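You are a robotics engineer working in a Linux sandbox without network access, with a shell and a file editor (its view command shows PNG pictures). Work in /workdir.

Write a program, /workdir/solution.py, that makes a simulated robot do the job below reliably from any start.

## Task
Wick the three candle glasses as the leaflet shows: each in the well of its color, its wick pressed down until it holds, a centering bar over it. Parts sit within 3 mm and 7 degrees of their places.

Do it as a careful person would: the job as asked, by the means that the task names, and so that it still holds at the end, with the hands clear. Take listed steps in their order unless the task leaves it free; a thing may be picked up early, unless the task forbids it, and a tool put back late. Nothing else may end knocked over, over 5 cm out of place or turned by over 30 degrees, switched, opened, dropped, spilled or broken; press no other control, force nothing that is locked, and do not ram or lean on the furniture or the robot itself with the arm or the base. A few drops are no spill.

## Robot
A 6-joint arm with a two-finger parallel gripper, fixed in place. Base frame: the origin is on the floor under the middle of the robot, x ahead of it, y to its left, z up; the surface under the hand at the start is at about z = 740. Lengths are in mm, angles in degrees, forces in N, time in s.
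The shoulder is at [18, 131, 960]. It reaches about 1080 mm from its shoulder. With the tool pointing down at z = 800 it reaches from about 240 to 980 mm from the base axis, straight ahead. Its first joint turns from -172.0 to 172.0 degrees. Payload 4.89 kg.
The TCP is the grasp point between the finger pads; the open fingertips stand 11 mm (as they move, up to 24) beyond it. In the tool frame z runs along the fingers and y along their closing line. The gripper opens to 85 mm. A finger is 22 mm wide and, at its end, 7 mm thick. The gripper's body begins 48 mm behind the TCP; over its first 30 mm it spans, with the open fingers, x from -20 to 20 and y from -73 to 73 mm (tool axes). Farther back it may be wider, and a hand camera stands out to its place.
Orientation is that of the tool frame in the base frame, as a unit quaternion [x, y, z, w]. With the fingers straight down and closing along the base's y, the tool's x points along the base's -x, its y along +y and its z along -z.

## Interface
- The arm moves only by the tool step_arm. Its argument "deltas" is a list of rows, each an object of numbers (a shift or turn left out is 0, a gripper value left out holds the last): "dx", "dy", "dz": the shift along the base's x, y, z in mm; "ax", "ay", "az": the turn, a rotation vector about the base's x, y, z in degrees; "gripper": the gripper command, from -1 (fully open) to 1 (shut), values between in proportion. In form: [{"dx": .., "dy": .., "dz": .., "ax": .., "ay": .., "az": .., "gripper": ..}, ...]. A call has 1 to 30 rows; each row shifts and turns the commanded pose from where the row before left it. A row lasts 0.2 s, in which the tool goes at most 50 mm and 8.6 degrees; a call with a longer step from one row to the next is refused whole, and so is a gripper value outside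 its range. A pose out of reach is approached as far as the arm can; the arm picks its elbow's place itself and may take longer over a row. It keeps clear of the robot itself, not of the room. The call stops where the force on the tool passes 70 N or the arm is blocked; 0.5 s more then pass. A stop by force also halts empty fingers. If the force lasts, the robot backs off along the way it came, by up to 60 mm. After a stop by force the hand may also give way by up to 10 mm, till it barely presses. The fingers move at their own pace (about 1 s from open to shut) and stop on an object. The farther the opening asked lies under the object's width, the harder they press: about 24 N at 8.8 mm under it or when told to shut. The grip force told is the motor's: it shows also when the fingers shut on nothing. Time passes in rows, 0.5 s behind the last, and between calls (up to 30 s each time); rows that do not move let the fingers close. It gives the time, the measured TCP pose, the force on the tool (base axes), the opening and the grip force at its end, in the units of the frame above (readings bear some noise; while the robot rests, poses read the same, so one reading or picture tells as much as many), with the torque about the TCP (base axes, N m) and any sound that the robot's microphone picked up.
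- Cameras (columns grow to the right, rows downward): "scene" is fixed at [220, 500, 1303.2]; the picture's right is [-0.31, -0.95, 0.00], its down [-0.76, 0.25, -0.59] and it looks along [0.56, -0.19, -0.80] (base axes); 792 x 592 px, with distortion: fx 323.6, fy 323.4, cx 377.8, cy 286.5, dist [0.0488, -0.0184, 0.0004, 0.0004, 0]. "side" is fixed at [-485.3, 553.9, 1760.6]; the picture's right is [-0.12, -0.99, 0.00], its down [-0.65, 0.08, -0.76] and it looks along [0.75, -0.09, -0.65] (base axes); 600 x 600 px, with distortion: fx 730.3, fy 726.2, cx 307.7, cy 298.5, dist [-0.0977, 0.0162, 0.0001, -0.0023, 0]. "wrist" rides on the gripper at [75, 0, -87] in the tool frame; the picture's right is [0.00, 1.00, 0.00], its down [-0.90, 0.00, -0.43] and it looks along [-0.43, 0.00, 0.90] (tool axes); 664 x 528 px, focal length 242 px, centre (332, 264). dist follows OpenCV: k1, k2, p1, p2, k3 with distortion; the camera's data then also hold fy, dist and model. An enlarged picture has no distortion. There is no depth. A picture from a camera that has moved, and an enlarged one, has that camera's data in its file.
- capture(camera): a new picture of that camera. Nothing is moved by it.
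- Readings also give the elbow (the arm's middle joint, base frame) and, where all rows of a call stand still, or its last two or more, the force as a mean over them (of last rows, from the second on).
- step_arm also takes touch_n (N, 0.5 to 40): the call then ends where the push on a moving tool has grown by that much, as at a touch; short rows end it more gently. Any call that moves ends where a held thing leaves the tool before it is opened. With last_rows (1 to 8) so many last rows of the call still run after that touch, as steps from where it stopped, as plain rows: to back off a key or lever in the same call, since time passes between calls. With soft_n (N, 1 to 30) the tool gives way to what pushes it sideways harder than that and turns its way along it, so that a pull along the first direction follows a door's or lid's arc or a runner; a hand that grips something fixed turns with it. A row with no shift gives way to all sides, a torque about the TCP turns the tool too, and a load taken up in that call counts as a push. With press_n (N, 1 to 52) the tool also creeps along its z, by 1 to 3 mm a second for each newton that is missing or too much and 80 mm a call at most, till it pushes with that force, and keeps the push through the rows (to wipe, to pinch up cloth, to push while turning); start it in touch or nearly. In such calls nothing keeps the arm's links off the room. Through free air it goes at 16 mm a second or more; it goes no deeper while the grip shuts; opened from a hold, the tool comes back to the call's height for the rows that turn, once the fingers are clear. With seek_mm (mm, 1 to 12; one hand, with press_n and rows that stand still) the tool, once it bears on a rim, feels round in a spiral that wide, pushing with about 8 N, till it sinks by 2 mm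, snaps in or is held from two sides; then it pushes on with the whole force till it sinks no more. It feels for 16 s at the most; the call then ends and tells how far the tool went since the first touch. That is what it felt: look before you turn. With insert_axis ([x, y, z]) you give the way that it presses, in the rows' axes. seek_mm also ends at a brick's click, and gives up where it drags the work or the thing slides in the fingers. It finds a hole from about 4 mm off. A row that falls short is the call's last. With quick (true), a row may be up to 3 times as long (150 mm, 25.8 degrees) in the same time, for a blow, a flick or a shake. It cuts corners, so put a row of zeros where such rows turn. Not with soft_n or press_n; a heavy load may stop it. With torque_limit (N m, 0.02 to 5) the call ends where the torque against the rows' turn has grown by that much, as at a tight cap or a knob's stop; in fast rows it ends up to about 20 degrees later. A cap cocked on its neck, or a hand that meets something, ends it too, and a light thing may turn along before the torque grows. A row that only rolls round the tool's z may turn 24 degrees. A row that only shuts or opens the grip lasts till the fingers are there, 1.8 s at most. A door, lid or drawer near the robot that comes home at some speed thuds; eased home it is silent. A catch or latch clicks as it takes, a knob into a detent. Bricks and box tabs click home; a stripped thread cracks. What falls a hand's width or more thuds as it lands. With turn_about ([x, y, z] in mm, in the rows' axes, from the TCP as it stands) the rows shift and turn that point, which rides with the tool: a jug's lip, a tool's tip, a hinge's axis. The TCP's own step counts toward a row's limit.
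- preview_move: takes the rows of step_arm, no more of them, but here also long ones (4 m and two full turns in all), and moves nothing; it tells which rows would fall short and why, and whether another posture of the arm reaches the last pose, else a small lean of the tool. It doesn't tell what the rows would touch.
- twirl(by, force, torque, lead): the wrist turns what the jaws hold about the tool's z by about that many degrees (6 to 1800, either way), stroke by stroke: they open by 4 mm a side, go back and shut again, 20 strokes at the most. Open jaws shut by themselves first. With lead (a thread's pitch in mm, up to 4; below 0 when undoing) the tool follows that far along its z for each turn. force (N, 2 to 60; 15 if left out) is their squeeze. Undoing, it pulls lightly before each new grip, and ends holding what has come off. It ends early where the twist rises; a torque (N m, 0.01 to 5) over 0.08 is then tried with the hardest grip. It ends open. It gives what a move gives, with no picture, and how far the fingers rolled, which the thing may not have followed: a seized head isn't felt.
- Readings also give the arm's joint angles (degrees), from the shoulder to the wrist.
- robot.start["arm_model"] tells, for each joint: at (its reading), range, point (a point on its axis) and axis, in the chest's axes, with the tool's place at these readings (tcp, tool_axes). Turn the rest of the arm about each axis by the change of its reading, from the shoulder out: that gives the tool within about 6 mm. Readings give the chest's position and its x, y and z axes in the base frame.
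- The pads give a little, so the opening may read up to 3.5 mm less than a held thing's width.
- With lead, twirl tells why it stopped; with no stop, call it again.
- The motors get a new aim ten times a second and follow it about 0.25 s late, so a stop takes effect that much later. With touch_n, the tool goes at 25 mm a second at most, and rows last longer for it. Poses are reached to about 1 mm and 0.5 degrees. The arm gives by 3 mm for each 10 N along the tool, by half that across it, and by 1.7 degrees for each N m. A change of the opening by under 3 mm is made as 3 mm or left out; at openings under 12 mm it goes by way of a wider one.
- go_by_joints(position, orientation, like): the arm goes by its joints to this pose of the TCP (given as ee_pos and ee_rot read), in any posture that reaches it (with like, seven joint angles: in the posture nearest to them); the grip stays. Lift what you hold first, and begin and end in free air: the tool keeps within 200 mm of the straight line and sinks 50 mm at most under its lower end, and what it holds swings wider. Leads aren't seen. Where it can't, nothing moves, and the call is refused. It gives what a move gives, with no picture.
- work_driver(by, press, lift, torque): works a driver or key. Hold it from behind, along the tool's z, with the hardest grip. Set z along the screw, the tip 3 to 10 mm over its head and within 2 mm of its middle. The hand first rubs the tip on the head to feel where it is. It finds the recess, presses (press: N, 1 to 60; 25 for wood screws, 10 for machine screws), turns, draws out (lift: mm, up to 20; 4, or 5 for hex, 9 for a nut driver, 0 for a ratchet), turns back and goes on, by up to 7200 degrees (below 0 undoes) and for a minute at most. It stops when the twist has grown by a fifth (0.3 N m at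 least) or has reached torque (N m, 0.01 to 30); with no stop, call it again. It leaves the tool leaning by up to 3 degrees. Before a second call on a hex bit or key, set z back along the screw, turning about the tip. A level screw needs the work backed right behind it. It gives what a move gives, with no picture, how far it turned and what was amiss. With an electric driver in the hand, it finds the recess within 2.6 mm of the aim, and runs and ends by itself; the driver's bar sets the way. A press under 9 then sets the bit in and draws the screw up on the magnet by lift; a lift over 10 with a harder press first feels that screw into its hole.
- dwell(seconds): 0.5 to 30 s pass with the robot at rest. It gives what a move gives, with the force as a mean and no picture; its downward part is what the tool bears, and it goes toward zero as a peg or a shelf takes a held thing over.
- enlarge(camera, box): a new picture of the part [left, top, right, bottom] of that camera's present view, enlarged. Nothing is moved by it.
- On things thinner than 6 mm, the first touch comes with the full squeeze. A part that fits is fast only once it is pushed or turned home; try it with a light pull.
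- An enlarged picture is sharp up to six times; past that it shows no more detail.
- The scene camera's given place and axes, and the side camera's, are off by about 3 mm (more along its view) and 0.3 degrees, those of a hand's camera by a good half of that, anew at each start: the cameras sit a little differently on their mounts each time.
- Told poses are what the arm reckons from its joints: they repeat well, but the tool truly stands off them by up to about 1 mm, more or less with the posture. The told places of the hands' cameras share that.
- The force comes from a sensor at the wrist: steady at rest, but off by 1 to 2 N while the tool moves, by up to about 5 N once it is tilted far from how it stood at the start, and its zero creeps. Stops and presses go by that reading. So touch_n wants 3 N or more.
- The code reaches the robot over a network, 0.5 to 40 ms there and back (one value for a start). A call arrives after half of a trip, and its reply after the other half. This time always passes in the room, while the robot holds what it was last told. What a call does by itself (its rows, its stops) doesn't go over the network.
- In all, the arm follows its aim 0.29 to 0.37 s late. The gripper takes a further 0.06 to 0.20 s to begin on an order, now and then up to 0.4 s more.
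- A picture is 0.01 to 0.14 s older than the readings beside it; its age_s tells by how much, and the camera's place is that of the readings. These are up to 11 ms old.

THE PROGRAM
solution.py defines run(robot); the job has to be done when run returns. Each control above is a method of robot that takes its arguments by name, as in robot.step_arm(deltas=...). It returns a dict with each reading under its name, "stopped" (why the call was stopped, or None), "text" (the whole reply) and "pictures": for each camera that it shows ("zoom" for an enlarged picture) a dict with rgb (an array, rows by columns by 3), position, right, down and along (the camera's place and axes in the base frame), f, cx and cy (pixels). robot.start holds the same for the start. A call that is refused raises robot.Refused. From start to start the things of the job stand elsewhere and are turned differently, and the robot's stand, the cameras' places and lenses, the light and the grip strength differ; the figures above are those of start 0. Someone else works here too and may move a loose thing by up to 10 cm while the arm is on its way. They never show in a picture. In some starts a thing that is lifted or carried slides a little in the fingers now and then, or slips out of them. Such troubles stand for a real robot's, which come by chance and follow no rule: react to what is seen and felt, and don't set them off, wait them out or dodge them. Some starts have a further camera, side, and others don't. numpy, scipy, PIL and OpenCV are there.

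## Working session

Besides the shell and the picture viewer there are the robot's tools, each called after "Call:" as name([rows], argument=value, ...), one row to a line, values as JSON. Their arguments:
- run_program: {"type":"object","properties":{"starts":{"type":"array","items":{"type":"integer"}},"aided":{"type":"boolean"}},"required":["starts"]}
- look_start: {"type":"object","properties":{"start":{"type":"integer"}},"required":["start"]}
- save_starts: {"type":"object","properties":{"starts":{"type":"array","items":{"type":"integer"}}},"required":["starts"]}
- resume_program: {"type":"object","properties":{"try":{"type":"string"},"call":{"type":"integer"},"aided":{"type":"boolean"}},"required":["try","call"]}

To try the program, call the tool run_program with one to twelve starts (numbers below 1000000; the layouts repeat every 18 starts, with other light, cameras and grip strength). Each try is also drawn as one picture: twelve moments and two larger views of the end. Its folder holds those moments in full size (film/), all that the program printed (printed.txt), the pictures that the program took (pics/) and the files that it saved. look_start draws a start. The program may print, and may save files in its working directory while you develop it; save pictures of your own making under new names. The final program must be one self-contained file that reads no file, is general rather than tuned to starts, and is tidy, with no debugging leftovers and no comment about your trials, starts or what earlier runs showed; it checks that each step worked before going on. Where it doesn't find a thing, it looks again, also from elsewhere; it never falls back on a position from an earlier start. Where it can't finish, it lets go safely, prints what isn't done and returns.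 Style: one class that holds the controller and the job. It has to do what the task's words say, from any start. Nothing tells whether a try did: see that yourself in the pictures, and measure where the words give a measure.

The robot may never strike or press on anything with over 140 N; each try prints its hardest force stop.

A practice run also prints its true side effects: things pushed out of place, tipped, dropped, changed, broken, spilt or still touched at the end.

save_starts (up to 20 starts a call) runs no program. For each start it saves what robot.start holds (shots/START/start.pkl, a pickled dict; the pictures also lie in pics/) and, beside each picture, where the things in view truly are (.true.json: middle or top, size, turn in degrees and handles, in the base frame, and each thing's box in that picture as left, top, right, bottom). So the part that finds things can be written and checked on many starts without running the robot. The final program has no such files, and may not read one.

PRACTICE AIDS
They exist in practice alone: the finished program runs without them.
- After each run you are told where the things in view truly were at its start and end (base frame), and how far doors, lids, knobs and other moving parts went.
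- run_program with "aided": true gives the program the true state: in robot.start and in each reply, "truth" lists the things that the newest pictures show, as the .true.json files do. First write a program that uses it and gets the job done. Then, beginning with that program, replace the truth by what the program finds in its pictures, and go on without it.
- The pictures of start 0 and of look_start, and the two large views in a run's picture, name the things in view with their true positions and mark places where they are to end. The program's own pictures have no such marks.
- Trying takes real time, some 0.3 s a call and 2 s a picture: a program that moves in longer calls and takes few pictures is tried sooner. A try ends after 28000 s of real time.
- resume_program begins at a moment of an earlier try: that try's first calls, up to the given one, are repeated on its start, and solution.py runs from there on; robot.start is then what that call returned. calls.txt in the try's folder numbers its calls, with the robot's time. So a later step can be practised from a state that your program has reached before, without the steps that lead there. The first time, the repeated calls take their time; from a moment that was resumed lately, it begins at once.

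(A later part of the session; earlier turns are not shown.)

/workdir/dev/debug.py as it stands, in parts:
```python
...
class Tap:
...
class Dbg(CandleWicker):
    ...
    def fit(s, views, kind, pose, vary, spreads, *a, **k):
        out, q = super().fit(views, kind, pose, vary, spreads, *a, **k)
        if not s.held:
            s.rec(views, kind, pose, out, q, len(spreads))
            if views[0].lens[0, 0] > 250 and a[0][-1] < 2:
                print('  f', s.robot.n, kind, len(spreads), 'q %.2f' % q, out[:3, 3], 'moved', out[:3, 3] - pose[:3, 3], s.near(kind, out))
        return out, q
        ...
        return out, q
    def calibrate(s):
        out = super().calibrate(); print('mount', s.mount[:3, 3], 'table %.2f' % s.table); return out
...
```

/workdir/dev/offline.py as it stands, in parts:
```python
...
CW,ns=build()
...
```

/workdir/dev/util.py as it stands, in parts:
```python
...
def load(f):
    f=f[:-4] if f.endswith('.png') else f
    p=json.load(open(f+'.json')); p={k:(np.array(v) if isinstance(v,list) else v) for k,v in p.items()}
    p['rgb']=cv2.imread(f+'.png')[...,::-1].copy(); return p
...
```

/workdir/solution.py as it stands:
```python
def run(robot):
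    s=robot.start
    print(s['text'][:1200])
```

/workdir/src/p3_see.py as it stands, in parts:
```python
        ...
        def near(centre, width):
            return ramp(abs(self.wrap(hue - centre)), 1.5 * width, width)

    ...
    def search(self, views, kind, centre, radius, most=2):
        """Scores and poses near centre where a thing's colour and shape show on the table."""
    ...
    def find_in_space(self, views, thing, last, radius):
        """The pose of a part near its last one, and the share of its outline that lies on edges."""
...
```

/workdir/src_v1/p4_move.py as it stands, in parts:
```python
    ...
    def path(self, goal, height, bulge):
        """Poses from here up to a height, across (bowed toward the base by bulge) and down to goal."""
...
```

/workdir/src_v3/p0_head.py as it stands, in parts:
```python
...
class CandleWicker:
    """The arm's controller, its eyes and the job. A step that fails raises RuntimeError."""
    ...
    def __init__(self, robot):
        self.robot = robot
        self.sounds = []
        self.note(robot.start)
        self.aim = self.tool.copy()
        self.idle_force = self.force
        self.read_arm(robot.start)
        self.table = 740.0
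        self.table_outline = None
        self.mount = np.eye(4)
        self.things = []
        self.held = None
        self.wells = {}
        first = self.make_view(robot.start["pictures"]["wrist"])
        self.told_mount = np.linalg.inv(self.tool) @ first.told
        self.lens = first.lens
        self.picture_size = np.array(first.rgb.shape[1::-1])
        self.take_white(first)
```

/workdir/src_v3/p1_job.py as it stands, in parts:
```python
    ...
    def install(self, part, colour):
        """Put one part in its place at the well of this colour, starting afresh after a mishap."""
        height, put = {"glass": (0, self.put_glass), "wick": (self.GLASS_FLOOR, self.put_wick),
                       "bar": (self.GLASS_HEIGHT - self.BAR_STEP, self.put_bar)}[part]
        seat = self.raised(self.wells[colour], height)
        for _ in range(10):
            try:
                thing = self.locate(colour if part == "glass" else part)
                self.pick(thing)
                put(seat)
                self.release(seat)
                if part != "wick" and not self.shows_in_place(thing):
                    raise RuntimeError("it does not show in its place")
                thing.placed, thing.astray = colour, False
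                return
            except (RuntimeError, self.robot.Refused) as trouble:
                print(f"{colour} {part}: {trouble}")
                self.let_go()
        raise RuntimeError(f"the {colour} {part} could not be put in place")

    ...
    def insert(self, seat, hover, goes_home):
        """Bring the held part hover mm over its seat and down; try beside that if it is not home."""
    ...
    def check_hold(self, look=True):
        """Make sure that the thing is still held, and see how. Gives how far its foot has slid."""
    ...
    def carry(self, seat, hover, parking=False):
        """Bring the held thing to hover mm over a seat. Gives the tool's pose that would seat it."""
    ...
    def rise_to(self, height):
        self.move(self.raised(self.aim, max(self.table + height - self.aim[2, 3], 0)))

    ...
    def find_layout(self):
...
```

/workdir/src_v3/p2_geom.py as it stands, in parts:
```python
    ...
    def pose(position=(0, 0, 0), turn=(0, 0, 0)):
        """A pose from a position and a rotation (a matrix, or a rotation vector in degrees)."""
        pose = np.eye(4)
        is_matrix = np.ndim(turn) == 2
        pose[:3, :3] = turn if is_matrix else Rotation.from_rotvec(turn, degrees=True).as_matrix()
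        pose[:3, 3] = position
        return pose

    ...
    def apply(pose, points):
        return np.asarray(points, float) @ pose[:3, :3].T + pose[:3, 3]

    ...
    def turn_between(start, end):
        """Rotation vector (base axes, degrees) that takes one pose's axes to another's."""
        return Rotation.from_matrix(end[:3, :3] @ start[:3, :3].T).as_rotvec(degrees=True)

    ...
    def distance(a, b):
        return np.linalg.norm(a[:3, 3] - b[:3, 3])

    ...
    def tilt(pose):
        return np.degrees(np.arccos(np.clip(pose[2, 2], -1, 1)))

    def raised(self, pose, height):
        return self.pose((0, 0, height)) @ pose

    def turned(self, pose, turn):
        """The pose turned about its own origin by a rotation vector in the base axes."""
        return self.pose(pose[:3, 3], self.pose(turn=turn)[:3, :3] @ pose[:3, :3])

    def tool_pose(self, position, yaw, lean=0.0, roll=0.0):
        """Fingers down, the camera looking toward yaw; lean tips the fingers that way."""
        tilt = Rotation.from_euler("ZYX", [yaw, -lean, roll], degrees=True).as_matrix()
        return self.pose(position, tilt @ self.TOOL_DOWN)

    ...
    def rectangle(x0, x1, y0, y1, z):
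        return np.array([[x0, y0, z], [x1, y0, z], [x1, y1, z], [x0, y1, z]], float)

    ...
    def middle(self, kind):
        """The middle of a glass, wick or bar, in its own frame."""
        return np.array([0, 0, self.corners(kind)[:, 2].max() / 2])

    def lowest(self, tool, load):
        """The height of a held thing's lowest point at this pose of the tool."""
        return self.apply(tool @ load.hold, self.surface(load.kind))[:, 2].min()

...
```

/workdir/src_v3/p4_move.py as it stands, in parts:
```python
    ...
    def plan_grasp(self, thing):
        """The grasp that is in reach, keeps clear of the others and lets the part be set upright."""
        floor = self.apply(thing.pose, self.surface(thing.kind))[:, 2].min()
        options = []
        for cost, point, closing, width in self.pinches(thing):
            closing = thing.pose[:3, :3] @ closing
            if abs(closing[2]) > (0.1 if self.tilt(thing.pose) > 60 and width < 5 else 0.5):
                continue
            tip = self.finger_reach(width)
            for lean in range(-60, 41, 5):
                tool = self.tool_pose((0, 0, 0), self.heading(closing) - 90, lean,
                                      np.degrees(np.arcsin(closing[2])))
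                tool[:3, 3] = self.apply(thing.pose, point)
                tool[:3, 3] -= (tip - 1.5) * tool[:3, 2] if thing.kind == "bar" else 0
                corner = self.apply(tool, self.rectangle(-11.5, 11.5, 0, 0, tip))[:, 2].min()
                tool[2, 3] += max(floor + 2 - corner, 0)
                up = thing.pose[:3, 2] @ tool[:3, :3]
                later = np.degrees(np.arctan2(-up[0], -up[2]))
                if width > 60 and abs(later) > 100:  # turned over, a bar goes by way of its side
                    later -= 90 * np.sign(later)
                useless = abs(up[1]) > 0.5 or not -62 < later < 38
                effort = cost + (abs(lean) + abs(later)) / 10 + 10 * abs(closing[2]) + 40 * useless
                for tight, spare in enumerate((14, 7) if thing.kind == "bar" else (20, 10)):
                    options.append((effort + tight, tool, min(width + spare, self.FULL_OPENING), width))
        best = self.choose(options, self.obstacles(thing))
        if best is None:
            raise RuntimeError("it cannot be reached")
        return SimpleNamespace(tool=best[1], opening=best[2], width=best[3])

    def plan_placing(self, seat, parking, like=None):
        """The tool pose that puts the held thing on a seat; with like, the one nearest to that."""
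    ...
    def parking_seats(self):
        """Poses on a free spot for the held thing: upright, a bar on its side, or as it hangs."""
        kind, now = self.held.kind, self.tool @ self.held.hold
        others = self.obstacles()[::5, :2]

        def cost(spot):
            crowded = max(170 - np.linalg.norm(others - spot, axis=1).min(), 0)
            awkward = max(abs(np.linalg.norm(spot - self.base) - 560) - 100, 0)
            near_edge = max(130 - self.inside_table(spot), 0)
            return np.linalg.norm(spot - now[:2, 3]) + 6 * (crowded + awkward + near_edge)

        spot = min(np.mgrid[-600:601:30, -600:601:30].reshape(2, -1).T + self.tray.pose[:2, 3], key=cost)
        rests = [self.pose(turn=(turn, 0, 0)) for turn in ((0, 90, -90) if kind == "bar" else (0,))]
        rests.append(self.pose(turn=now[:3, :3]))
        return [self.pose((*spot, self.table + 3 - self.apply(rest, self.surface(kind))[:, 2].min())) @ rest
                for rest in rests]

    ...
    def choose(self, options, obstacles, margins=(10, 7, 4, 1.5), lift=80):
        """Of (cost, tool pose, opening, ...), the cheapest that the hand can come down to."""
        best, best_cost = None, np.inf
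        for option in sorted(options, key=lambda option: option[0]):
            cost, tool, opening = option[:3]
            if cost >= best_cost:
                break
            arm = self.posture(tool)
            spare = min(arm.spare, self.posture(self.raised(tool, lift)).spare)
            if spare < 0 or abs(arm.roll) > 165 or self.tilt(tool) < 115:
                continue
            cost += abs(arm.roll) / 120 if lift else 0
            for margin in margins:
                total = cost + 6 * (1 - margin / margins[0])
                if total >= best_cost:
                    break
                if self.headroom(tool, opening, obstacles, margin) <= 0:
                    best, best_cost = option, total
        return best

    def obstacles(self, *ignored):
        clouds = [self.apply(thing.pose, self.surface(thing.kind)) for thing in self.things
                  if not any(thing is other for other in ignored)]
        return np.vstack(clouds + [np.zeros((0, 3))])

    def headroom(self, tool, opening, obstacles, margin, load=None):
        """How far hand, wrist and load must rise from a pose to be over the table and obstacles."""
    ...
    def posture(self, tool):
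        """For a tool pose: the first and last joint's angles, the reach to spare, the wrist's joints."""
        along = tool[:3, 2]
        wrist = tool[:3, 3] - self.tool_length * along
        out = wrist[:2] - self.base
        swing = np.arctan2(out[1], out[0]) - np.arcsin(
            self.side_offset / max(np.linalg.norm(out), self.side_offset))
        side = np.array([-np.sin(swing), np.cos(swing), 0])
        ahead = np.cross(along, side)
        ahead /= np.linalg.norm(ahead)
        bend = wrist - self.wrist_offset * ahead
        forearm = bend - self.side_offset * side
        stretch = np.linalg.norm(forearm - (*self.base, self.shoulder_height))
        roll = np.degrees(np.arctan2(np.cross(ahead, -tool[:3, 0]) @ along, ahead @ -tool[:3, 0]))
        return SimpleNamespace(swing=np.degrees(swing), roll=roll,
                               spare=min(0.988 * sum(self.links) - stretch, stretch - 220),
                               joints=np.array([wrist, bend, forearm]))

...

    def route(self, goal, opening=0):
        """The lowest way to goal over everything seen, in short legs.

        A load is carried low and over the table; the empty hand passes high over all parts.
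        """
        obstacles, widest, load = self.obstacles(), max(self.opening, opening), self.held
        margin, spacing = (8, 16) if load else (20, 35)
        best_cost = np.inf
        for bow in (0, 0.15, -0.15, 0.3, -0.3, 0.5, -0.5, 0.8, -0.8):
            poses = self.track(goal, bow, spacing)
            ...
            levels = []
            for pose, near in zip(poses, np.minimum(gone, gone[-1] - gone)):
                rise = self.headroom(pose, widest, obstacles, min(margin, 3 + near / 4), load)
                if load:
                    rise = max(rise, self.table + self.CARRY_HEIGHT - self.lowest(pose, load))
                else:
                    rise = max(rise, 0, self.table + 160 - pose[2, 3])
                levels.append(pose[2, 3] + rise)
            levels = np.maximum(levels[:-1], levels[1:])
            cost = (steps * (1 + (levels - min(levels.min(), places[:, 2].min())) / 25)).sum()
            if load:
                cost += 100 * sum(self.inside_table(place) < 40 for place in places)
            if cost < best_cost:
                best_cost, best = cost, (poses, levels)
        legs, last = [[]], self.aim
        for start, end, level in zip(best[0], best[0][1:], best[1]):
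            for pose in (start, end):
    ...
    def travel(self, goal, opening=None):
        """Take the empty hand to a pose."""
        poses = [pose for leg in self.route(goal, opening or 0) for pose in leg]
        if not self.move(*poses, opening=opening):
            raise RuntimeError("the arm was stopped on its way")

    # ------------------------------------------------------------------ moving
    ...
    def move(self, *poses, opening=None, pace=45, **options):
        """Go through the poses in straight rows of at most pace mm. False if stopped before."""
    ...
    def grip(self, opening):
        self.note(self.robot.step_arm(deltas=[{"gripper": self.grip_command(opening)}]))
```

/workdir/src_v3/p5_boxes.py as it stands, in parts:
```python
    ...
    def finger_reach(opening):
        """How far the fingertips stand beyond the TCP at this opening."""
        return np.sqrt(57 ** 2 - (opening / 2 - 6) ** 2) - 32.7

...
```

```bash
cd /workdir && python3 - <<'E'
p='src/p4_move.py'; s=open(p).read()
s=s.replace("""        stretch = np.linalg.norm(forearm - (*self.base, self.shoulder_height))
""","""        span = forearm - (*self.base, self.shoulder_height)
        stretch, (upper, lower) = np.linalg.norm(span), self.links
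        bow = np.arccos(min((upper ** 2 + stretch ** 2 - lower ** 2) / (2 * upper * stretch), 1))
        elbow_ahead = upper * np.sin(np.arccos(span[2] / stretch) - bow)
""")
s=s.replace("""spare=min(0.988 * sum(self.links) - stretch, stretch - 220),""","""spare=min(0.988 * (upper + lower) - stretch, stretch - 220, elbow_ahead + 80), e=elbow_ahead,""")
open(p,'w').write(s)
E
cat src/p*.py > solution.py; cat >> solution.py <<'E'
def run(robot):
    j=CandleWicker(robot); np.set_printoptions(precision=0,suppress=True)
    print('base',j.base,j.links,'e',j.posture(j.tool).e, robot.start['joint angles'])
    for az in (-30,0,30,60,90,120):
        d=np.array([np.cos(np.radians(az)),np.sin(np.radians(az))])
        j.travel(j.tool_pose((*(j.base+540*d),1050),az))
        for z in (800,1000,1200):
          for lean in (0,25):
            goal=j.tool_pose((*(j.base+540*d),z),az,lean)
            rows=[dict(zip(('dx','dy','dz','ax','ay','az'),map(float,np.r_[goal[:3,3]-j.aim[:3,3],j.turn_between(j.aim,goal)])))]+[dict(dx=float(-12*d[0]),dy=float(-12*d[1]))]*27
            t=robot.preview_move(deltas=rows)['text']
            m=re.search(r'rows? (\d+)',t)
            k=int(m.group(1)) if m else 28
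            P=j.pose((*(-12*(k-1)*d),0))@goal; a=j.posture(P)
            print(az,z,lean,'r',540-12*(k-1),'swing %.0f e %.0f spare %.0f'%(a.swing,a.e,a.spare),re.findall(r': ([a-z][^;:]*);',t)[:1])
E
```

```text
(no output)
```

Call:
run_program(starts=[13], aided=true)

```text
start 13: the program ran to its end; ended at 25 s after 43 calls; force stops 0; side effects: none; picture: runs/018_start13/film.png
truly, at the start (base frame, mm): yellow candle glass middle [363.0, 363.0, 773.0], turned 145.0 degrees; green candle glass middle [224.0, 557.0, 773.0], turned -165.0 degrees; blue candle glass middle [406.0, 602.0, 773.0], turned 171.0 degrees; centering bar middle [474.0, 243.0, 747.0], turned -63.0 degrees; centering bar middle [718.0, 369.0, 747.0], turned -24.0 degrees; centering bar middle [622.0, 78.0, 747.0], turned 40.0 degrees; candle wick middle [748.0, 211.0, 801.0], turned -30.0 degrees; candle wick middle [799.0, 181.0, 801.0], turned -30.0 degrees; candle wick middle [851.0, 151.0, 801.0], turned -30.0 degrees
truly, at the end (base frame, mm): yellow candle glass middle [363.0, 363.0, 773.0], turned 145.0 degrees; green candle glass middle [224.0, 557.0, 773.0], turned -165.0 degrees; blue candle glass middle [406.0, 602.0, 773.0], turned 171.0 degrees; centering bar middle [474.0, 243.0, 747.0], turned -63.0 degrees; centering bar middle [718.0, 369.0, 747.0], turned -24.0 degrees; centering bar middle [622.0, 78.0, 747.0], turned 40.0 degrees; candle wick middle [748.0, 211.0, 801.0], turned -30.0 degrees; candle wick middle [799.0, 181.0, 801.0], turned -30.0 degrees; candle wick middle [851.0, 151.0, 801.0], turned -30.0 degrees
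obot's body"]
-30 1200 0 r 216 swing -68 e -285 spare -205 []
-30 1200 25 r 228 swing -120 e -269 spare -189 ["the arm can't take that pose from this posture"]
0 800 0 r 252 swing -32 e -95 spare -80 ["the arm would meet the robot's body"]
0 800 25 r 372 swing -30 e 104 spare -77 ["the arm would meet the robot's body"]
0 1000 0 r 216 swing -38 e -323 spare -243 []
0 1000 25 r 240 swing -77 e -323 spare -243 ["the arm would meet the robot's body"]
0 1200 0 r 216 swing -38 e -285 spare -205 []
0 1200 25 r 228 swing -90 e -269 spare -189 ["the arm can't take that pose from this posture"]
30 800 0 r 252 swing -2 e -95 spare -80 ["the arm would meet the robot's body"]
30 800 25 r 372 swing 0 e 104 spare -77 ["the arm would meet the robot's body"]
30 1000 0 r 216 swing -8 e -323 spare -243 []
30 1000 25 r 240 swing -47 e -323 spare -243 ["the arm would meet the robot's body"]
30 1200 0 r 216 swing -8 e -285 spare -205 []
30 1200 25 r 228 swing -60 e -269 spare -189 ["the arm can't take that pose from this posture"]
60 800 0 r 252 swing 28 e -95 spare -80 ["the arm would meet the robot's body"]
60 800 25 r 372 swing 30 e 104 spare -77 ["the arm would meet the robot's body"]
60 1000 0 r 348 swing 37 e -154 spare -74 ["the arm would meet the robot's body"]
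60 1000 25 r 408 swing 34 e -172 spare -92 ["the arm would meet the robot's body"]
60 1200 0 r 360 swing 38 e -149 spare -69 ["the arm would meet the robot's body"]
60 1200 25 r 468 swing 39 e -143 spare -63 ["the arm would meet the robot's body"]
90 800 0 r 252 swing 58 e -95 spare -80 ["the arm would meet the robot's body"]
90 800 25 r 372 swing 60 e 104 spare -77 ["the arm would meet the robot's body"]
90 1000 0 r 372 swing 69 e -125 spare -45 ["the arm would meet the robot's body"]
90 1000 25 r 432 swing 66 e -138 spare -58 ["the arm would meet the robot's body"]
90 1200 0 r 384 swing 70 e -125 spare -45 ["the arm would meet the robot's body"]
90 1200 25 r 480 swing 69 e -130 spare -50 ["the arm would meet the robot's body"]
120 800 0 r 252 swing 88 e -95 spare -80 ["the arm would meet the robot's body"]
120 800 25 r 372 swing 90 e 104 spare -77 ["the arm would meet the robot's body"]
120 1000 0 r 444 swing 102 e -43 spare 37 ["the arm would meet the robot's body"]
120 1000 25 r 504 swing 101 e -48 spare 32 ["the arm would meet the robot's body"]
120 1200 0 r 468 swing 103 e -39 spare 41 ["the arm would meet the robot's body"]
120 1200 25 r 540 swing 102 e -67 spare 13 ["the arm would meet the robot's body"]
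```

```bash
cd /workdir && sed -i 's/, elbow_ahead + 80), e=elbow_ahead,/, elbow_ahead + 80),/' src/p4_move.py && cat > dev/t_plan.py <<'E'
import sys; sys.path.insert(0,'/workdir/dev')
from offline import *
def world(n):
    st=pickle.load(open(f'/workdir/shots/{n}/start.pkl','rb'))
    class R: start=st
    return CW(R)
if __name__=='__main__':
  j=world(12)
  for op,nm,h in ((85,'end',7),(85,'end',9),(13,'wick',5),(74,'glass',27)):
    w={'end':80,'wick':3,'glass':54}[nm]; tip=j.finger_reach(w); row=[]
    for lean in range(-65,50,5):
        t=j.tool_pose((600,300,740+h),30,lean)
        if nm=='end': t[:3,3]-=(tip-1.5)*t[:3,2]
        corner=j.apply(t,j.rectangle(-11.5,11.5,0,0,tip))[:,2].min(); t[2,3]+=max(742-corner,0)
        row.append('%d:%.0f'%(lean,j.headroom(t,op,np.zeros((0,3)),1)))
    print(nm,h,' '.join(row))
E
python3 dev/t_plan.py
```

```text
end 7 -65:-2 -60:-2 -55:-2 -50:-2 -45:-2 -40:-3 -35:-3 -30:-3 -25:-3 -20:-3 -15:-3 -10:-4 -5:-5 0:-6 5:-5 10:-4 15:-3 20:-3 25:-3 30:-3 35:-3 40:2 45:13
end 9 -65:-2 -60:-2 -55:-2 -50:-2 -45:-2 -40:-3 -35:-3 -30:-3 -25:-4 -20:-5 -15:-5 -10:-6 -5:-7 0:-8 5:-7 10:-6 15:-5 20:-5 25:-4 30:-3 35:-3 40:2 45:13
wick 5 -65:-1 -60:-1 -55:-1 -50:-1 -45:-1 -40:-1 -35:-1 -30:-1 -25:-1 -20:-1 -15:-1 -10:-1 -5:-1 0:-1 5:-1 10:-1 15:-1 20:-1 25:-1 30:-1 35:-1 40:-1 45:5
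glass 27 -65:-9 -60:-8 -55:-8 -50:-7 -45:-7 -40:-7 -35:-7 -30:-7 -25:-7 -20:-8 -15:-8 -10:-9 -5:-10 0:-11 5:-10 10:-9 15:-8 20:-8 25:-7 30:-7 35:-7 40:-6 45:5
```

```bash
cd /workdir && cat > dev/t_p2.py <<'E'
import sys; sys.path.insert(0,'/workdir/dev')
from t_plan import *
j=world(12); j.table=739
b=j.add('bar',j.pose((606.8,-4.6,748.3),(0,0,165))@j.pose(turn=(90,0,0)))
ch=j.choose
def spy(options,*a,**k):
    for o in sorted(options,key=lambda o:o[0])[:12]:
        arm=j.posture(o[1]); print('%.1f'%o[0],o[1][:3,3],'tilt %.0f'%j.tilt(o[1]),o[2:], 'spare %.0f roll %.0f'%(arm.spare,arm.roll), j.headroom(o[1],o[2],np.zeros((0,3)),1))
    return ch(options,*a,**k)
j.choose=spy
g=j.plan_grasp(b); print(g.opening,j.tilt(g.tool))
E
python3 dev/t_p2.py; grep "^G.*bar" runs/016_start12/log.txt
```

```text
15.0 [607.84  -0.73 759.46] tilt 165 (85, 80) spare 200 roll -96 -5.776226761584027
15.0 [607.84  -0.73 759.46] tilt 165 (85, 80) spare 200 roll 84 -5.776226738584027
16.0 [607.84  -0.73 759.46] tilt 165 (85, 80) spare 200 roll -96 -5.776226761584027
16.0 [607.59  -1.65 759.15] tilt 160 (85, 80) spare 197 roll -99 -4.807120899794469
16.0 [607.59  -1.65 759.15] tilt 160 (85, 80) spare 197 roll 81 -4.807120876794471
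16.0 [607.84  -0.73 759.46] tilt 165 (85, 80) spare 200 roll 84 -5.776226738584027
17.0 [607.35  -2.55 758.77] tilt 155 (85, 80) spare 195 roll -102 -3.864597956806957
17.0 [607.35  -2.55 758.77] tilt 155 (85, 80) spare 195 roll 78 -3.864597933806957
17.0 [607.59  -1.65 759.15] tilt 160 (85, 80) spare 197 roll -99 -4.807120899794469
17.0 [607.59  -1.65 759.15] tilt 160 (85, 80) spare 197 roll 81 -4.807120876794471
18.0 [607.35  -2.55 758.77] tilt 155 (85, 80) spare 195 roll -102 -3.864597956806957
18.0 [607.35  -2.55 758.77] tilt 155 (85, 80) spare 195 roll 78 -3.864597933806957
85 165.0
G 296 t 483.1 bar [642.7 440.2 738.9] lean 0 roll 157 open 32
G 325 t 554.8 bar [642.7 439.2 748. ] lean 5 roll 22 open 28
G 383 t 685.6 bar [606.5  -4.7 748.1] lean 15 roll -83 open 85
G 421 t 766.6 bar [607.4 -35.1 747.7] lean 10 roll -3 open 85
G 460 t 845.6 bar [606.9 -34.9 748. ] lean 10 roll -2 open 85
G 498 t 923.3 bar [606.7 -35.1 747.7] lean 10 roll -3 open 85
G 536 t 1000.3 bar [607.6 -35.6 747.6] lean 10 roll -3 open 85
G 577 t 1081.4 bar [606.9 -34.9 747.5] lean 10 roll -3 open 85
G 611 t 1154.0 bar [606.7 -34.9 747.8] lean 10 roll -3 open 85
G 651 t 1233.8 bar [606.7 -35.5 747.9] lean 10 roll -3 open 85
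```

```bash
cd /workdir && python3 - <<'E'
p='src/p4_move.py'; s=open(p).read()
s=s.replace("""                if width > 60 and abs(later) > 100:  # turned over, a bar goes by way of its side
""","""                if self.tilt(thing.pose) > 135:  # upside down, it goes by way of its side
""")
s=s.replace("""        \"\"\"Poses on a free spot for the held thing: upright, a bar on its side, or as it hangs.\"\"\"""",
"""        \"\"\"Poses on a free spot for the held thing, from upright to just as it hangs.\"\"\"""")
s=s.replace("""        rests = [self.pose(turn=(turn, 0, 0)) for turn in ((0, 90, -90) if kind == "bar" else (0,))]
""","""        turns = (0, 25, -25, 90, -90, 105, -105) if kind == "bar" else (0,)
        rests = [self.pose(turn=(turn, 0, 0)) for turn in turns]
""")
s=s.replace("""            cost += abs(arm.roll) / 120 if lift else 0
""","""            if any(self.distance(tool, missed) < 70
                   and np.linalg.norm(self.turn_between(tool, missed)) < 20 for missed in self.missed):
                continue
            cost += abs(arm.roll) / 120 if lift else 0
""")
s=s.replace("""        if not self.move(*poses, opening=opening):
            raise""","""        if not self.move(*poses, opening=opening):
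            self.missed.append(goal)
            raise""")
s=s.replace("def route(self, goal, opening=0):","def route(self, goal, opening=0, extra=0):")
s=s.replace("""The lowest way to goal over everything seen, in short legs.""","""The lowest way to goal over everything seen, with extra mm to spare, in short legs.""")
s=s.replace("levels = np.maximum(levels[:-1], levels[1:])","levels = np.maximum(levels[:-1], levels[1:]) + extra")
open(p,'w').write(s)
p='src/p0_head.py'; s=open(p).read()
s=s.replace("        self.wells = {}\n","        self.wells = {}\n        self.missed = []\n")
open(p,'w').write(s)
p='src/p1_job.py'; s=open(p).read()
s=s.replace("""        for _ in range(10):
            goal = self.plan_placing(seat, parking)
            for leg in self.route(self.raised(goal, hover)):
                arrived = self.move(*leg, touch_n=4)
""","""        touches = 0
        for _ in range(10):
            goal = self.plan_placing(seat, parking)
            for leg in self.route(self.raised(goal, hover), extra=12 * touches):
                arrived = self.move(*leg, touch_n=4)
                touches += not arrived
""")
open(p,'w').write(s)
E
cat > dev/inject.py <<'E'


class Inj(Dbg):
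    """Drops parts on purpose, to practise the recovery."""
    def run(s):
        s.HUES = dict(s.HUES)
        rng = s.rng = np.random.default_rng(int(s.robot.start['pictures']['wrist']['rgb'].sum()) + SEED)
        s.todo = {k: list(v) for k, v in PLAN.items()}
        s.find_layout()
        try:
            for part, colour in STEPS:
                s.part = part; s.colour = colour; t = s.robot.t
                s.install(part, colour); print('OK', part, colour, 'took %.0f' % (s.robot.t - t))
        except RuntimeError as e: print('FAILED', e)
        s.rise_to(260); print('end')
    def pick(s, thing):
        super().pick(thing)
        if not s.todo.get(s.part): return
        how = s.todo[s.part].pop(0); rng = s.rng
        if how == 'none': return
        print('INJECT', s.part, how, 'call', s.robot.n)
        now = s.tool @ thing.hold; well = s.wells[s.colour]
        if how in ('glass', 'tray'):
            off = rng.uniform(-1, 1, 2) * (12 if how == 'glass' else 40)
            s.carry(well @ s.pose((*off, 0)), (125 if s.part == 'bar' else 75) if s.part != 'glass' else 24, parking=True)
            if s.part == 'wick': s.move(s.turned(s.aim, s.aim[:3, 1] * rng.uniform(-18, 18)))
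        else:
            spot = s.parking_seats()[0]; spot[:2, 3] = spot[:2, 3] * (1 - (w := rng.uniform(0, .8))) + w * now[:2, 3]
            s.carry(spot, 45 if s.part == 'wick' else 70, parking=True)
            if s.part == 'bar': s.move(s.turned(s.aim, s.aim[:3, 0] * rng.choice((-1, 1)) * rng.uniform(35, 55)))
            else: s.move(s.turned(s.aim, s.aim[:3, 1] * rng.uniform(40, 58)))
            s.move(s.raised(s.aim, min(0, s.table + rng.uniform(15, 35) - s.lowest(s.aim, thing), s.headroom(s.aim, 85, s.obstacles(), 10) * 0 if False else 0) if s.part != 'bar' else 0))
        s.grip(min(thing.width + 30, 85)); s.move(s.aim); s.move(s.raised(s.aim, 50)); s.grip(0)
        s.check_hold(False)
Dbg_ = Dbg
def run(robot):
    import contextlib, io
    buf = io.StringIO(); t0 = time.process_time()
    with contextlib.redirect_stdout(buf):
        j = Inj(Tap(robot))
        try: j.run()
        except Exception: print(traceback.format_exc()[-900:])
    pickle.dump(j.log, open('log.pkl', 'wb')); open('log.txt', 'w').write(buf.getvalue())
    print('cpu %.0f' % (time.process_time() - t0), [l for l in buf.getvalue().split('\n') if l[:2] in ('OK', 'FA', 'Tr')])
E
python3 - <<'E'
p='/workdir/dev/debug.py'; s=open(p).read()
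s=s.replace("            if views[0].lens[0, 0] > 250 and a[0][-1] < 2:","            if views[0].lens[0, 0] > 250 and a[0][-1] < 2 and len(spreads) != 6:")
s=s.replace("    def calibrate(s):","""    def find_in_space(s, views, thing, last, radius):
        P, q = super().find_in_space(views, thing, last, radius)
        print('R', s.robot.n, thing.kind, 'r', radius, 'q %.2f' % q, 'mid', s.apply(P, s.middle(thing.kind)), 'tilt %.0f' % s.tilt(P), s.near(thing.kind, P)); return P, q
    def calibrate(s):""")
open(p,'w').write(s)
E
sed -i '/self.ranks = /d' src/p3_see.py
cat > mki.sh <<'E'
#!/bin/sh
# usage: mki.sh SEED 'PLAN' 'STEPS'
cd /workdir; ./mk.sh; cat dev/inject.py >> solution.py
printf 'SEED = %s\nPLAN = %s\nSTEPS = %s\n' "$1" "$2" "${3:-[('glass','green'),('wick','green'),('bar','green')]}" >> solution.py; python3 -m py_compile solution.py
E
chmod +x mki.sh; ./mki.sh 0 "dict(wick=['table','glass'],bar=['table','table'])"
```

```text
(no output)
```

Call:
run_program(starts=[2,9,13,14], aided=true)

```text
start 2: the program ran to its end; ended at 1385 s after 664 calls; force stops 0; side effects: none; picture: runs/019_start2/film.png
truly, at the start (base frame, mm): yellow candle glass middle [666.0, 612.0, 773.0], turned 122.0 degrees; green candle glass middle [418.0, 626.0, 773.0], turned -93.0 degrees; blue candle glass middle [363.0, 726.0, 773.0], turned 92.0 degrees; centering bar middle [637.0, 389.0, 747.0], turned -33.0 degrees; centering bar middle [796.0, 150.0, 747.0], turned -119.0 degrees; centering bar middle [910.0, 525.0, 747.0], turned 35.0 degrees; candle wick middle [794.0, 394.0, 801.0], turned -42.0 degrees; candle wick middle [839.0, 354.0, 801.0], turned -42.0 degrees; candle wick middle [883.0, 314.0, 801.0], turned -42.0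 degrees
truly, at the end (base frame, mm): yellow candle glass middle [666.0, 612.0, 773.0], turned 122.0 degrees; green candle glass middle [622.0, 552.0, 781.0], turned -110.0 degrees; blue candle glass middle [363.0, 726.0, 773.0], turned 92.0 degrees; centering bar middle [563.0, 251.0, 747.0], turned 47.0 degrees; centering bar middle [796.0, 150.0, 747.0], turned -119.0 degrees; centering bar middle [910.0, 525.0, 747.0], turned 35.0 degrees; candle wick middle [622.0, 552.0, 810.0], turned -36.0 degrees; candle wick middle [839.0, 354.0, 801.0], turned -42.0 degrees; candle wick middle [883.0, 314.0, 801.0], turned -42.0 degrees; wick stand middle [839.0, 354.0, 749.0], turned -42.0 degrees
cpu 127 ['OK glass green took 72', 'OK wick green took 471', 'FAILED the green bar could not be put in place']

start 9: the program ran to its end; ended at 908 s after 454 calls; force stops 0; side effects: none; picture: runs/019_start9/film.png
truly, at the start (base frame, mm): yellow candle glass middle [258.0, 716.0, 773.0], turned -114.0 degrees; green candle glass middle [291.0, 632.0, 773.0], turned 41.0 degrees; blue candle glass middle [482.0, 419.0, 773.0], turned 13.0 degrees; centering bar middle [876.0, 142.0, 747.0], turned 138.0 degrees; centering bar middle [966.0, 158.0, 747.0], turned 58.0 degrees; centering bar middle [729.0, 432.0, 747.0], turned 118.0 degrees; candle wick middle [681.0, 273.0, 801.0], turned -52.0 degrees; candle wick middle [718.0, 226.0, 801.0], turned -52.0 degrees; candle wick middle [755.0, 179.0, 801.0], turned -52.0 degrees; wick stand middle [718.0, 226.0, 749.0], turned -52.0 degrees
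truly, at the end (base frame, mm): yellow candle glass middle [258.0, 716.0, 773.0], turned -114.0 degrees; green candle glass middle [587.0, 445.0, 781.0], turned 0.0 degrees; blue candle glass middle [482.0, 419.0, 773.0], turned 13.0 degrees; centering bar middle [876.0, 142.0, 747.0], turned 138.0 degrees; centering bar middle [966.0, 158.0, 747.0], turned 58.0 degrees; centering bar middle [586.0, 445.0, 817.0], turned 134.0 degrees; candle wick middle [587.0, 445.0, 810.0], turned -85.0 degrees; candle wick middle [718.0, 226.0, 801.0], turned -52.0 degrees; candle wick middle [755.0, 179.0, 801.0], turned -52.0 degrees; wicking leaflet middle [743.0, 650.0, 873.0], turned -45.0 degrees; wick stand middle [718.0, 226.0, 749.0], turned -52.0 degrees
cpu 97 ['OK glass green took 86', 'OK wick green took 409', 'OK bar green took 372']

start 13: the program ran to its end; ended at 1565 s after 742 calls; force stops 0; side effects: none; picture: runs/019_start13/film.png
truly, at the start (base frame, mm): yellow candle glass middle [363.0, 363.0, 773.0], turned 145.0 degrees; green candle glass middle [224.0, 557.0, 773.0], turned -165.0 degrees; blue candle glass middle [406.0, 602.0, 773.0], turned 171.0 degrees; centering bar middle [474.0, 243.0, 747.0], turned -63.0 degrees; centering bar middle [718.0, 369.0, 747.0], turned -24.0 degrees; centering bar middle [622.0, 78.0, 747.0], turned 40.0 degrees; candle wick middle [748.0, 211.0, 801.0], turned -30.0 degrees; candle wick middle [799.0, 181.0, 801.0], turned -30.0 degrees; candle wick middle [851.0, 151.0, 801.0], turned -30.0 degrees
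truly, at the end (base frame, mm): yellow candle glass middle [363.0, 363.0, 773.0], turned 145.0 degrees; green candle glass middle [552.0, 410.0, 781.0], turned 180.0 degrees; blue candle glass middle [406.0, 602.0, 773.0], turned 171.0 degrees; centering bar middle [474.0, 243.0, 747.0], turned -63.0 degrees; centering bar middle [671.0, -130.0, 747.0], turned -13.0 degrees; centering bar middle [622.0, 78.0, 747.0], turned 40.0 degrees; candle wick middle [552.0, 410.0, 810.0], turned -39.0 degrees; candle wick middle [799.0, 181.0, 801.0], turned -30.0 degrees; candle wick middle [851.0, 151.0, 801.0], turned -30.0 degrees; wick stand middle [799.0, 181.0, 749.0], turned -30.0 degrees
cpu 138 ['OK glass green took 92', 'OK wick green took 622', 'FAILED the green bar could not be put in place']

start 14: the program ran to its end; ended at 930 s after 445 calls; force stops 0; side effects: none; picture: runs/019_start14/film.png
truly, at the start (base frame, mm): yellow candle glass middle [265.0, 511.0, 773.0], turned -169.0 degrees; green candle glass middle [515.0, 616.0, 773.0], turned 174.0 degrees; blue candle glass middle [425.0, 718.0, 773.0], turned -98.0 degrees; centering bar middle [597.0, 331.0, 747.0], turned 120.0 degrees; centering bar middle [613.0, 120.0, 747.0], turned -36.0 degrees; centering bar middle [524.0, 401.0, 747.0], turned 138.0 degrees; candle wick middle [735.0, 455.0, 801.0], turned -62.0 degrees; candle wick middle [763.0, 402.0, 801.0], turned -62.0 degrees; candle wick middle [791.0, 348.0, 801.0], turned -62.0 degrees
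truly, at the end (base frame, mm): yellow candle glass middle [265.0, 511.0, 773.0], turned -169.0 degrees; green candle glass middle [481.0, 552.0, 781.0], turned 166.0 degrees; blue candle glass middle [425.0, 718.0, 773.0], turned -98.0 degrees; centering bar middle [597.0, 331.0, 747.0], turned 120.0 degrees; centering bar middle [613.0, 120.0, 747.0], turned -36.0 degrees; centering bar middle [480.0, 552.0, 817.0], turned -45.0 degrees; candle wick middle [481.0, 552.0, 810.0], turned -76.0 degrees; candle wick middle [763.0, 402.0, 801.0], turned -62.0 degrees; candle wick middle [791.0, 348.0, 801.0], turned -62.0 degrees; wicking leaflet middle [668.0, 734.0, 873.0], turned -46.0 degrees; wick stand middle [763.0, 402.0, 749.0], turned -62.0 degrees
cpu 98 ['OK glass green took 56', 'OK wick green took 384', 'OK bar green took 450']
```

```bash
cd /workdir && cat > ev.sh <<'E'
#!/bin/sh
# events of a run batch: ev.sh NNN[_startK] width lines
for d in /workdir/runs/$1*; do echo "== ${d##*/} $(grep -o 'gf [0-9.]*' $d/log.txt | head -1)"; grep -v "^  [fhp.] \|^mount\|^map\|heard: snap\|All three" $d/log.txt | grep -v "${4:-^G }" | grep -v "T [0-9]* \(.* glass .*781.0\]\|wick .*81[01].0\]\|centering bar .*817.0\]\) tilt 0" | cut -c1-${2:-170} | head -${3:-14}; done
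E
./ev.sh 019_start2 130 70 zzz; ./ev.sh 019_start13 130 80 zzz
```

```text
== 019_start2 gf 37.9
G 24 t 57.4 green [418.9 625.  739. ] lean 0 roll 0 open 74
OK glass green took 72
G 62 t 118.4 wick [794.3 393.6 745. ] lean 0 roll 1 open 23
INJECT wick table call 70
green wick: it slipped out of the fingers
    T 91 wick [630.0, 226.0, 746.0] tilt 94 yaw -79.0
R 97 wick r 170 q 0.63 mid [629.8 224.3 746.6] tilt 94 est-true [-0.2 -1.7  0.6] tilt 94 yaw -79.0
R 104 wick r 70 q 0.71 mid [630.5 224.8 745.9] tilt 94 est-true [ 0.5 -1.2 -0.1] tilt 94 yaw -79.0
G 104 t 207.8 wick [576.4 212.9 750.1] lean 45 roll -2 open 23
green wick: it has to be set down straight and taken anew
    T 135 wick [563.0, 221.0, 796.0] tilt 0 yaw -59.0
R 141 wick r 170 q 0.73 mid [562.8 219.9 794.3] tilt 0 est-true [-0.2 -1.1 -1.7] tilt 0 yaw -59.0
R 148 wick r 70 q 0.77 mid [563.  220.2 794.3] tilt 0 est-true [ 0.  -0.8 -1.7] tilt 0 yaw -59.0
G 148 t 302.4 wick [563.  220.  738.8] lean 0 roll 4 open 23
INJECT wick glass call 159
green wick: it slipped out of the fingers
    T 181 wick [606.0, 541.0, 808.0] tilt 27 yaw -36.0
R 187 wick r 170 q 0.55 mid [607.  540.2 808.3] tilt 27 est-true [ 1.  -0.8  0.3] tilt 27 yaw -36.0
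R 194 wick r 70 q 0.70 mid [606.8 540.3 808.2] tilt 27 est-true [ 0.8 -0.7  0.2] tilt 27 yaw -36.0
G 194 t 405.1 wick [627.4 554.3 758.6] lean 1 roll 3 open 23
green wick: it has to be set down straight and taken anew
    T 228 wick [414.0, 431.0, 796.0] tilt 0 yaw -31.0
R 234 wick r 170 q 0.82 mid [414.4 430.  794.4] tilt 0 est-true [ 0.4 -1.  -1.6] tilt 0 yaw -31.0
R 241 wick r 70 q 0.75 mid [414.6 430.1 794.4] tilt 0 est-true [ 0.6 -0.9 -1.6] tilt 0 yaw -31.0
G 241 t 507.0 wick [414.6 430.  738.9] lean 0 roll 1 open 23
OK wick green took 471
G 288 t 588.9 bar [638.4 388.  739. ] lean 0 roll 56 open 25
INJECT bar table call 300
green bar: it slipped out of the fingers
    T 319 centering bar [565.0, 258.0, 747.0] tilt 180 yaw 49.0
R 325 bar r 170 q 0.63 mid [564.9 257.3 746.6] tilt 180 est-true [-0.1 -0.7 -0.4] tilt 180 yaw 49.0
R 332 bar r 70 q 0.83 mid [565.  257.6 746.5] tilt 180 est-true [ 0.  -0.4 -0.5] tilt 180 yaw 49.0
G 332 t 678.5 bar [565.  257.6 753.5] lean 60 roll -13 open 32
green bar: it has to be set down straight and taken anew
    T 358 centering bar [563.0, 252.0, 747.0] tilt 180 yaw 49.0
R 364 bar r 170 q 0.57 mid [563.4 250.5 746.3] tilt 178 est-true [ 0.4 -1.5 -0.7] tilt 180 yaw 49.0
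R 371 bar r 70 q 0.88 mid [563.2 250.8 746.7] tilt 180 est-true [ 0.2 -1.2 -0.3] tilt 180 yaw 49.0
G 371 t 762.7 bar [563.2 250.9 753.7] lean 60 roll -14 open 32
green bar: it has to be set down straight and taken anew
R 402 bar r 170 q 0.58 mid [563.4 249.7 746.4] tilt 178 
R 409 bar r 70 q 0.86 mid [563.2 249.9 746.4] tilt 180 
G 409 t 845.8 bar [563.2 250.  753.4] lean 60 roll -14 open 32
green bar: it has to be set down straight and taken anew
R 436 bar r 170 q 0.56 mid [564.5 250.1 746.4] tilt 178 est-true [ 0.5 -0.9 -0.6] tilt 180 yaw 49.0
R 443 bar r 70 q 0.87 mid [564.1 250.5 746.6] tilt 180 est-true [ 0.1 -0.5 -0.4] tilt 180 yaw 49.0
G 443 t 924.5 bar [564.1 250.6 753.6] lean 60 roll -14 open 32
green bar: it has to be set down straight and taken anew
R 477 bar r 170 q 0.57 mid [563.3 249.7 746.4] tilt 178 est-true [ 0.3 -1.3 -0.6] tilt 180 yaw 48.0
R 484 bar r 70 q 0.84 mid [563.2 250.  746.4] tilt 180 est-true [ 0.2 -1.  -0.6] tilt 180 yaw 48.0
G 484 t 1011.5 bar [563.2 250.  753.4] lean 60 roll -13 open 32
green bar: it has to be set down straight and taken anew
R 516 bar r 170 q 0.57 mid [563.7 250.5 746.5] tilt 178 est-true [ 0.7 -1.5 -0.5] tilt 180 yaw 49.0
R 523 bar r 70 q 0.87 mid [563.5 250.9 746.4] tilt 180 est-true [ 0.5 -1.1 -0.6] tilt 180 yaw 49.0
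G 523 t 1095.0 bar [563.6 250.9 753.4] lean 60 roll -14 open 32
green bar: it has to be set down straight and taken anew
R 551 bar r 170 q 0.56 mid [563.6 250.1 746.4] tilt 178 est-true [ 0.6 -0.9 -0.6] tilt 180 yaw 49.0
R 558 bar r 70 q 0.85 mid [563.2 250.4 746.7] tilt 180 est-true [ 0.2 -0.6 -0.3] tilt 180 yaw 49.0
G 558 t 1173.6 bar [563.2 250.4 753.7] lean 60 roll -13 open 32
green bar: it has to be set down straight and taken anew
R 594 bar r 170 q 0.59 mid [563.3 250.3 746.7] tilt 177 est-true [ 0.3 -1.7 -0.3] tilt 180 yaw 48.0
R 601 bar r 70 q 0.86 mid [562.9 250.7 746.4] tilt 180 est-true [-0.1 -1.3 -0.6] tilt 180 yaw 48.0
G 601 t 1261.8 bar [562.9 250.7 753.4] lean 60 roll -13 open 32
green bar: it has to be set down straight and taken anew
R 631 bar r 170 q 0.56 mid [564.2 249.9 746.9] tilt 177 
R 638 bar r 70 q 0.85 mid [564.  250.1 746.8] tilt 179 
G 638 t 1342.6 bar [564.1 250.1 753.8] lean 60 roll -13 open 32
green bar: it has to be set down straight and taken anew
FAILED the green bar could not be put in place
end
== 019_start13 gf 37.6
G 24 t 58.6 green [223.4 555.8 739.1] lean 0 roll -2 open 74
OK glass green took 92
G 73 t 139.8 wick [747.2 211.1 745.1] lean 0 roll -4 open 23
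INJECT wick table call 84
green wick: it slipped out of the fingers
    T 108 wick [703.0, -61.0, 746.0] tilt 94 yaw -108.0
R 114 wick r 170 q 0.69 mid [702.8 -61.5 744.9] tilt 95 est-true [-0.2 -0.5 -1.1] tilt 94 yaw -108.0
R 121 wick r 70 q 0.77 mid [703.3 -61.7 744.9] tilt 94 est-true [ 0.3 -0.7 -1.1] tilt 94 yaw -108.0
G 121 t 239.1 wick [649.5 -48.7 749.1] lean 55 roll -2 open 23
green wick: it has to be set down straight and taken anew
    T 154 wick [670.0, -100.0, 796.0] tilt 0 yaw -54.0
R 160 wick r 170 q 0.83 mid [ 669.9 -100.4  793.7] tilt 0 est-true [-0.1 -0.4 -2.3] tilt 0 yaw -54.0
R 167 wick r 70 q 0.79 mid [ 669.8 -100.4  793.8] tilt 0 est-true [-0.2 -0.4 -2.2] tilt 0 yaw -54.0
G 167 t 335.9 wick [ 669.8 -100.4  738.3] lean 0 roll 2 open 23
INJECT wick glass call 177
green wick: it slipped out of the fingers
    T 206 wick [454.0, 390.0, 756.0] tilt 106 yaw -86.0
R 212 wick r 170 q 0.61 mid [454.8 389.3 756.6] tilt 107 est-true [ 0.8 -0.7  0.6] tilt 106 yaw -86.0
R 219 wick r 70 q 0.76 mid [454.1 389.4 756. ] tilt 106 est-true [ 0.1 -0.6 -0. ] tilt 106 yaw -86.0
G 219 t 457.7 wick [506.  401.5 771.6] lean 0 roll 18 open 23
green wick: it has to be set down straight and taken anew
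    T 257 wick [195.0, 457.0, 746.0] tilt 94 yaw -33.0
R 263 wick r 170 q 0.62 mid [194.  456.  745.1] tilt 94 est-true [-1.  -1.  -0.9] tilt 94 yaw -33.0
R 270 wick r 70 q 0.83 mid [193.5 455.6 745.3] tilt 94 est-true [-1.5 -1.4 -0.7] tilt 94 yaw -33.0
G 270 t 572.8 wick [222.9 502.6 749.4] lean 35 roll -1 open 23
green wick: it has to be set down straight and taken anew
    T 299 wick [222.0, 499.0, 796.0] tilt 0 yaw -17.0
R 305 wick r 170 q 0.81 mid [221.1 498.2 793.9] tilt 0 est-true [-0.9 -0.8 -2.1] tilt 0 yaw -17.0
R 312 wick r 70 q 0.77 mid [221.1 498.2 793.5] tilt 0 est-true [-0.9 -0.8 -2.5] tilt 0 yaw -17.0
G 312 t 669.0 wick [221.  498.1 738. ] lean 0 roll 2 open 23
OK wick green took 622
G 364 t 760.3 bar [716.8 369.6 739.1] lean 0 roll 43 open 32
green bar: the fingers did not close on it
    T 374 centering bar [778.0, 335.0, 747.0] tilt 0 yaw -22.0
R 380 bar r 170 q 0.54 mid [777.3 334.2 745.7] tilt 2 est-true [-0.7 -0.8 -1.3] tilt 0 yaw -22.0
R 387 bar r 70 q 0.96 mid [777.4 334.4 746.2] tilt 0 est-true [-0.6 -0.6 -0.8] tilt 0 yaw -22.0
G 387 t 816.4 bar [777.4 334.3 739.2] lean 0 roll 37 open 32
INJECT bar table call 397
green bar: its place cannot be reached with this hold
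    T 425 centering bar [671.0, -100.0, 747.0] tilt 0 yaw -21.0
R 431 bar r 170 q 0.65 mid [670.9 -99.9 746. ] tilt 2 est-true [-0.1  0.1 -1. ] tilt 0 yaw -21.0
R 438 bar r 70 q 0.96 mid [670.9 -99.7 746.2] tilt 0 est-true [-0.1  0.3 -0.8] tilt 0 yaw -21.0
G 438 t 933.1 bar [670.9 -99.6 739.2] lean 0 roll -1 open 32
INJECT bar table call 449
green bar: it slipped out of the fingers
    T 464 centering bar [653.0, -163.0, 747.0] tilt 180 yaw -13.0
R 470 bar r 170 q 0.59 mid [ 652.9 -163.   745.7] tilt 178 est-true [-0.1 -0.  -1.3] tilt 180 yaw -13.0
R 477 bar r 70 q 0.88 mid [ 652.7 -163.2  746.2] tilt 180 est-true [-0.3 -0.2 -0.8] tilt 180 yaw -13.0
G 477 t 1015.0 bar [ 652.7 -163.2  753.2] lean 60 roll -6 open 32
green bar: it has to be set down straight and taken anew
R 512 bar r 170 q 0.61 mid [ 670.9 -131.1  745.4] tilt 179 
R 519 bar r 70 q 0.88 mid [ 670.7 -131.2  746.2] tilt 180 
G 519 t 1103.7 bar [ 670.7 -131.2  753.2] lean 60 roll -4 open 32
green bar: it has to be set down straight and taken anew
    T 545 centering bar [671.0, -131.0, 747.0] tilt 180 yaw -13.0
R 551 bar r 170 q 0.62 mid [ 671.  -130.8  745.5] tilt 178 est-true [ 0.   0.2 -1.5] tilt 180 yaw -13.0
R 558 bar r 70 q 0.87 mid [ 670.7 -131.1  745.9] tilt 180 est-true [-0.3 -0.1 -1.1] tilt 180 yaw -13.0
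G 558 t 1187.3 bar [ 670.7 -131.1  752.9] lean 60 roll -4 open 32
green bar: it has to be set down straight and taken anew
R 589 bar r 170 q 0.63 mid [ 671.  -130.6  745.4] tilt 178 est-true [ 0.   0.4 -1.6] tilt 180 yaw -13.0
R 596 bar r 70 q 0.87 mid [ 670.7 -130.7  746. ] tilt 180 est-true [-0.3  0.3 -1. ] tilt 180 yaw -13.0
G 596 t 1269.4 bar [ 670.7 -130.7  753. ] lean 60 roll -4 open 32
green bar: it has to be set down straight and taken anew
R 631 bar r 170 q 0.63 mid [ 671.2 -130.5  745.5] tilt 179 
R 638 bar r 70 q 0.88 mid [ 671.  -130.7  746.4] tilt 180 
G 638 t 1356.3 bar [ 671.  -130.7  753.4] lean 60 roll -4 open 32
green bar: it has to be set down straight and taken anew
R 669 bar r 170 q 0.62 mid [ 671.3 -130.7  745.5] tilt 178 
R 676 bar r 70 q 0.87 mid [ 671.1 -131.   746.2] tilt 180 
G 676 t 1438.1 bar [ 671.1 -131.   753.2] lean 60 roll -4 open 32
green bar: it has to be set down straight and taken anew
R 709 bar r 170 q 0.60 mid [ 670.7 -130.8  745.4] tilt 178 est-true [-0.3  0.2 -1.6] tilt 180 yaw -13.0
R 716 bar r 70 q 0.88 mid [ 670.5 -131.   746.2] tilt 180 est-true [-0.5 -0.  -0.8] tilt 180 yaw -13.0
G 716 t 1522.6 bar [ 670.5 -131.   753.2] lean 60 roll -4 open 32
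green bar: it has to be set down straight and taken anew
FAILED the green bar could not be put in place
  ! 742 ['out of reach, approached as far as the arm can: row 2 (row 2: joint 3 '] [689.6, -134.3, 957.2] 29.2 [0.2, -0.6, 0.2]
end
```

```bash
cd /workdir && python3 - <<'E'
p='src/p4_move.py'; s=open(p).read()
s=s.replace("""                if self.tilt(thing.pose) > 135:  # upside down, it goes by way of its side
""","""                if self.tilt(thing.pose) > 135 and width > 60:  # a bar turns over by way of its side
""")
open(p,'w').write(s)
E
./mki.sh 0 "dict(glass=['table','tray'],wick=['tray'],bar=['table','glass','tray'])"
```

```text
(no output)
```

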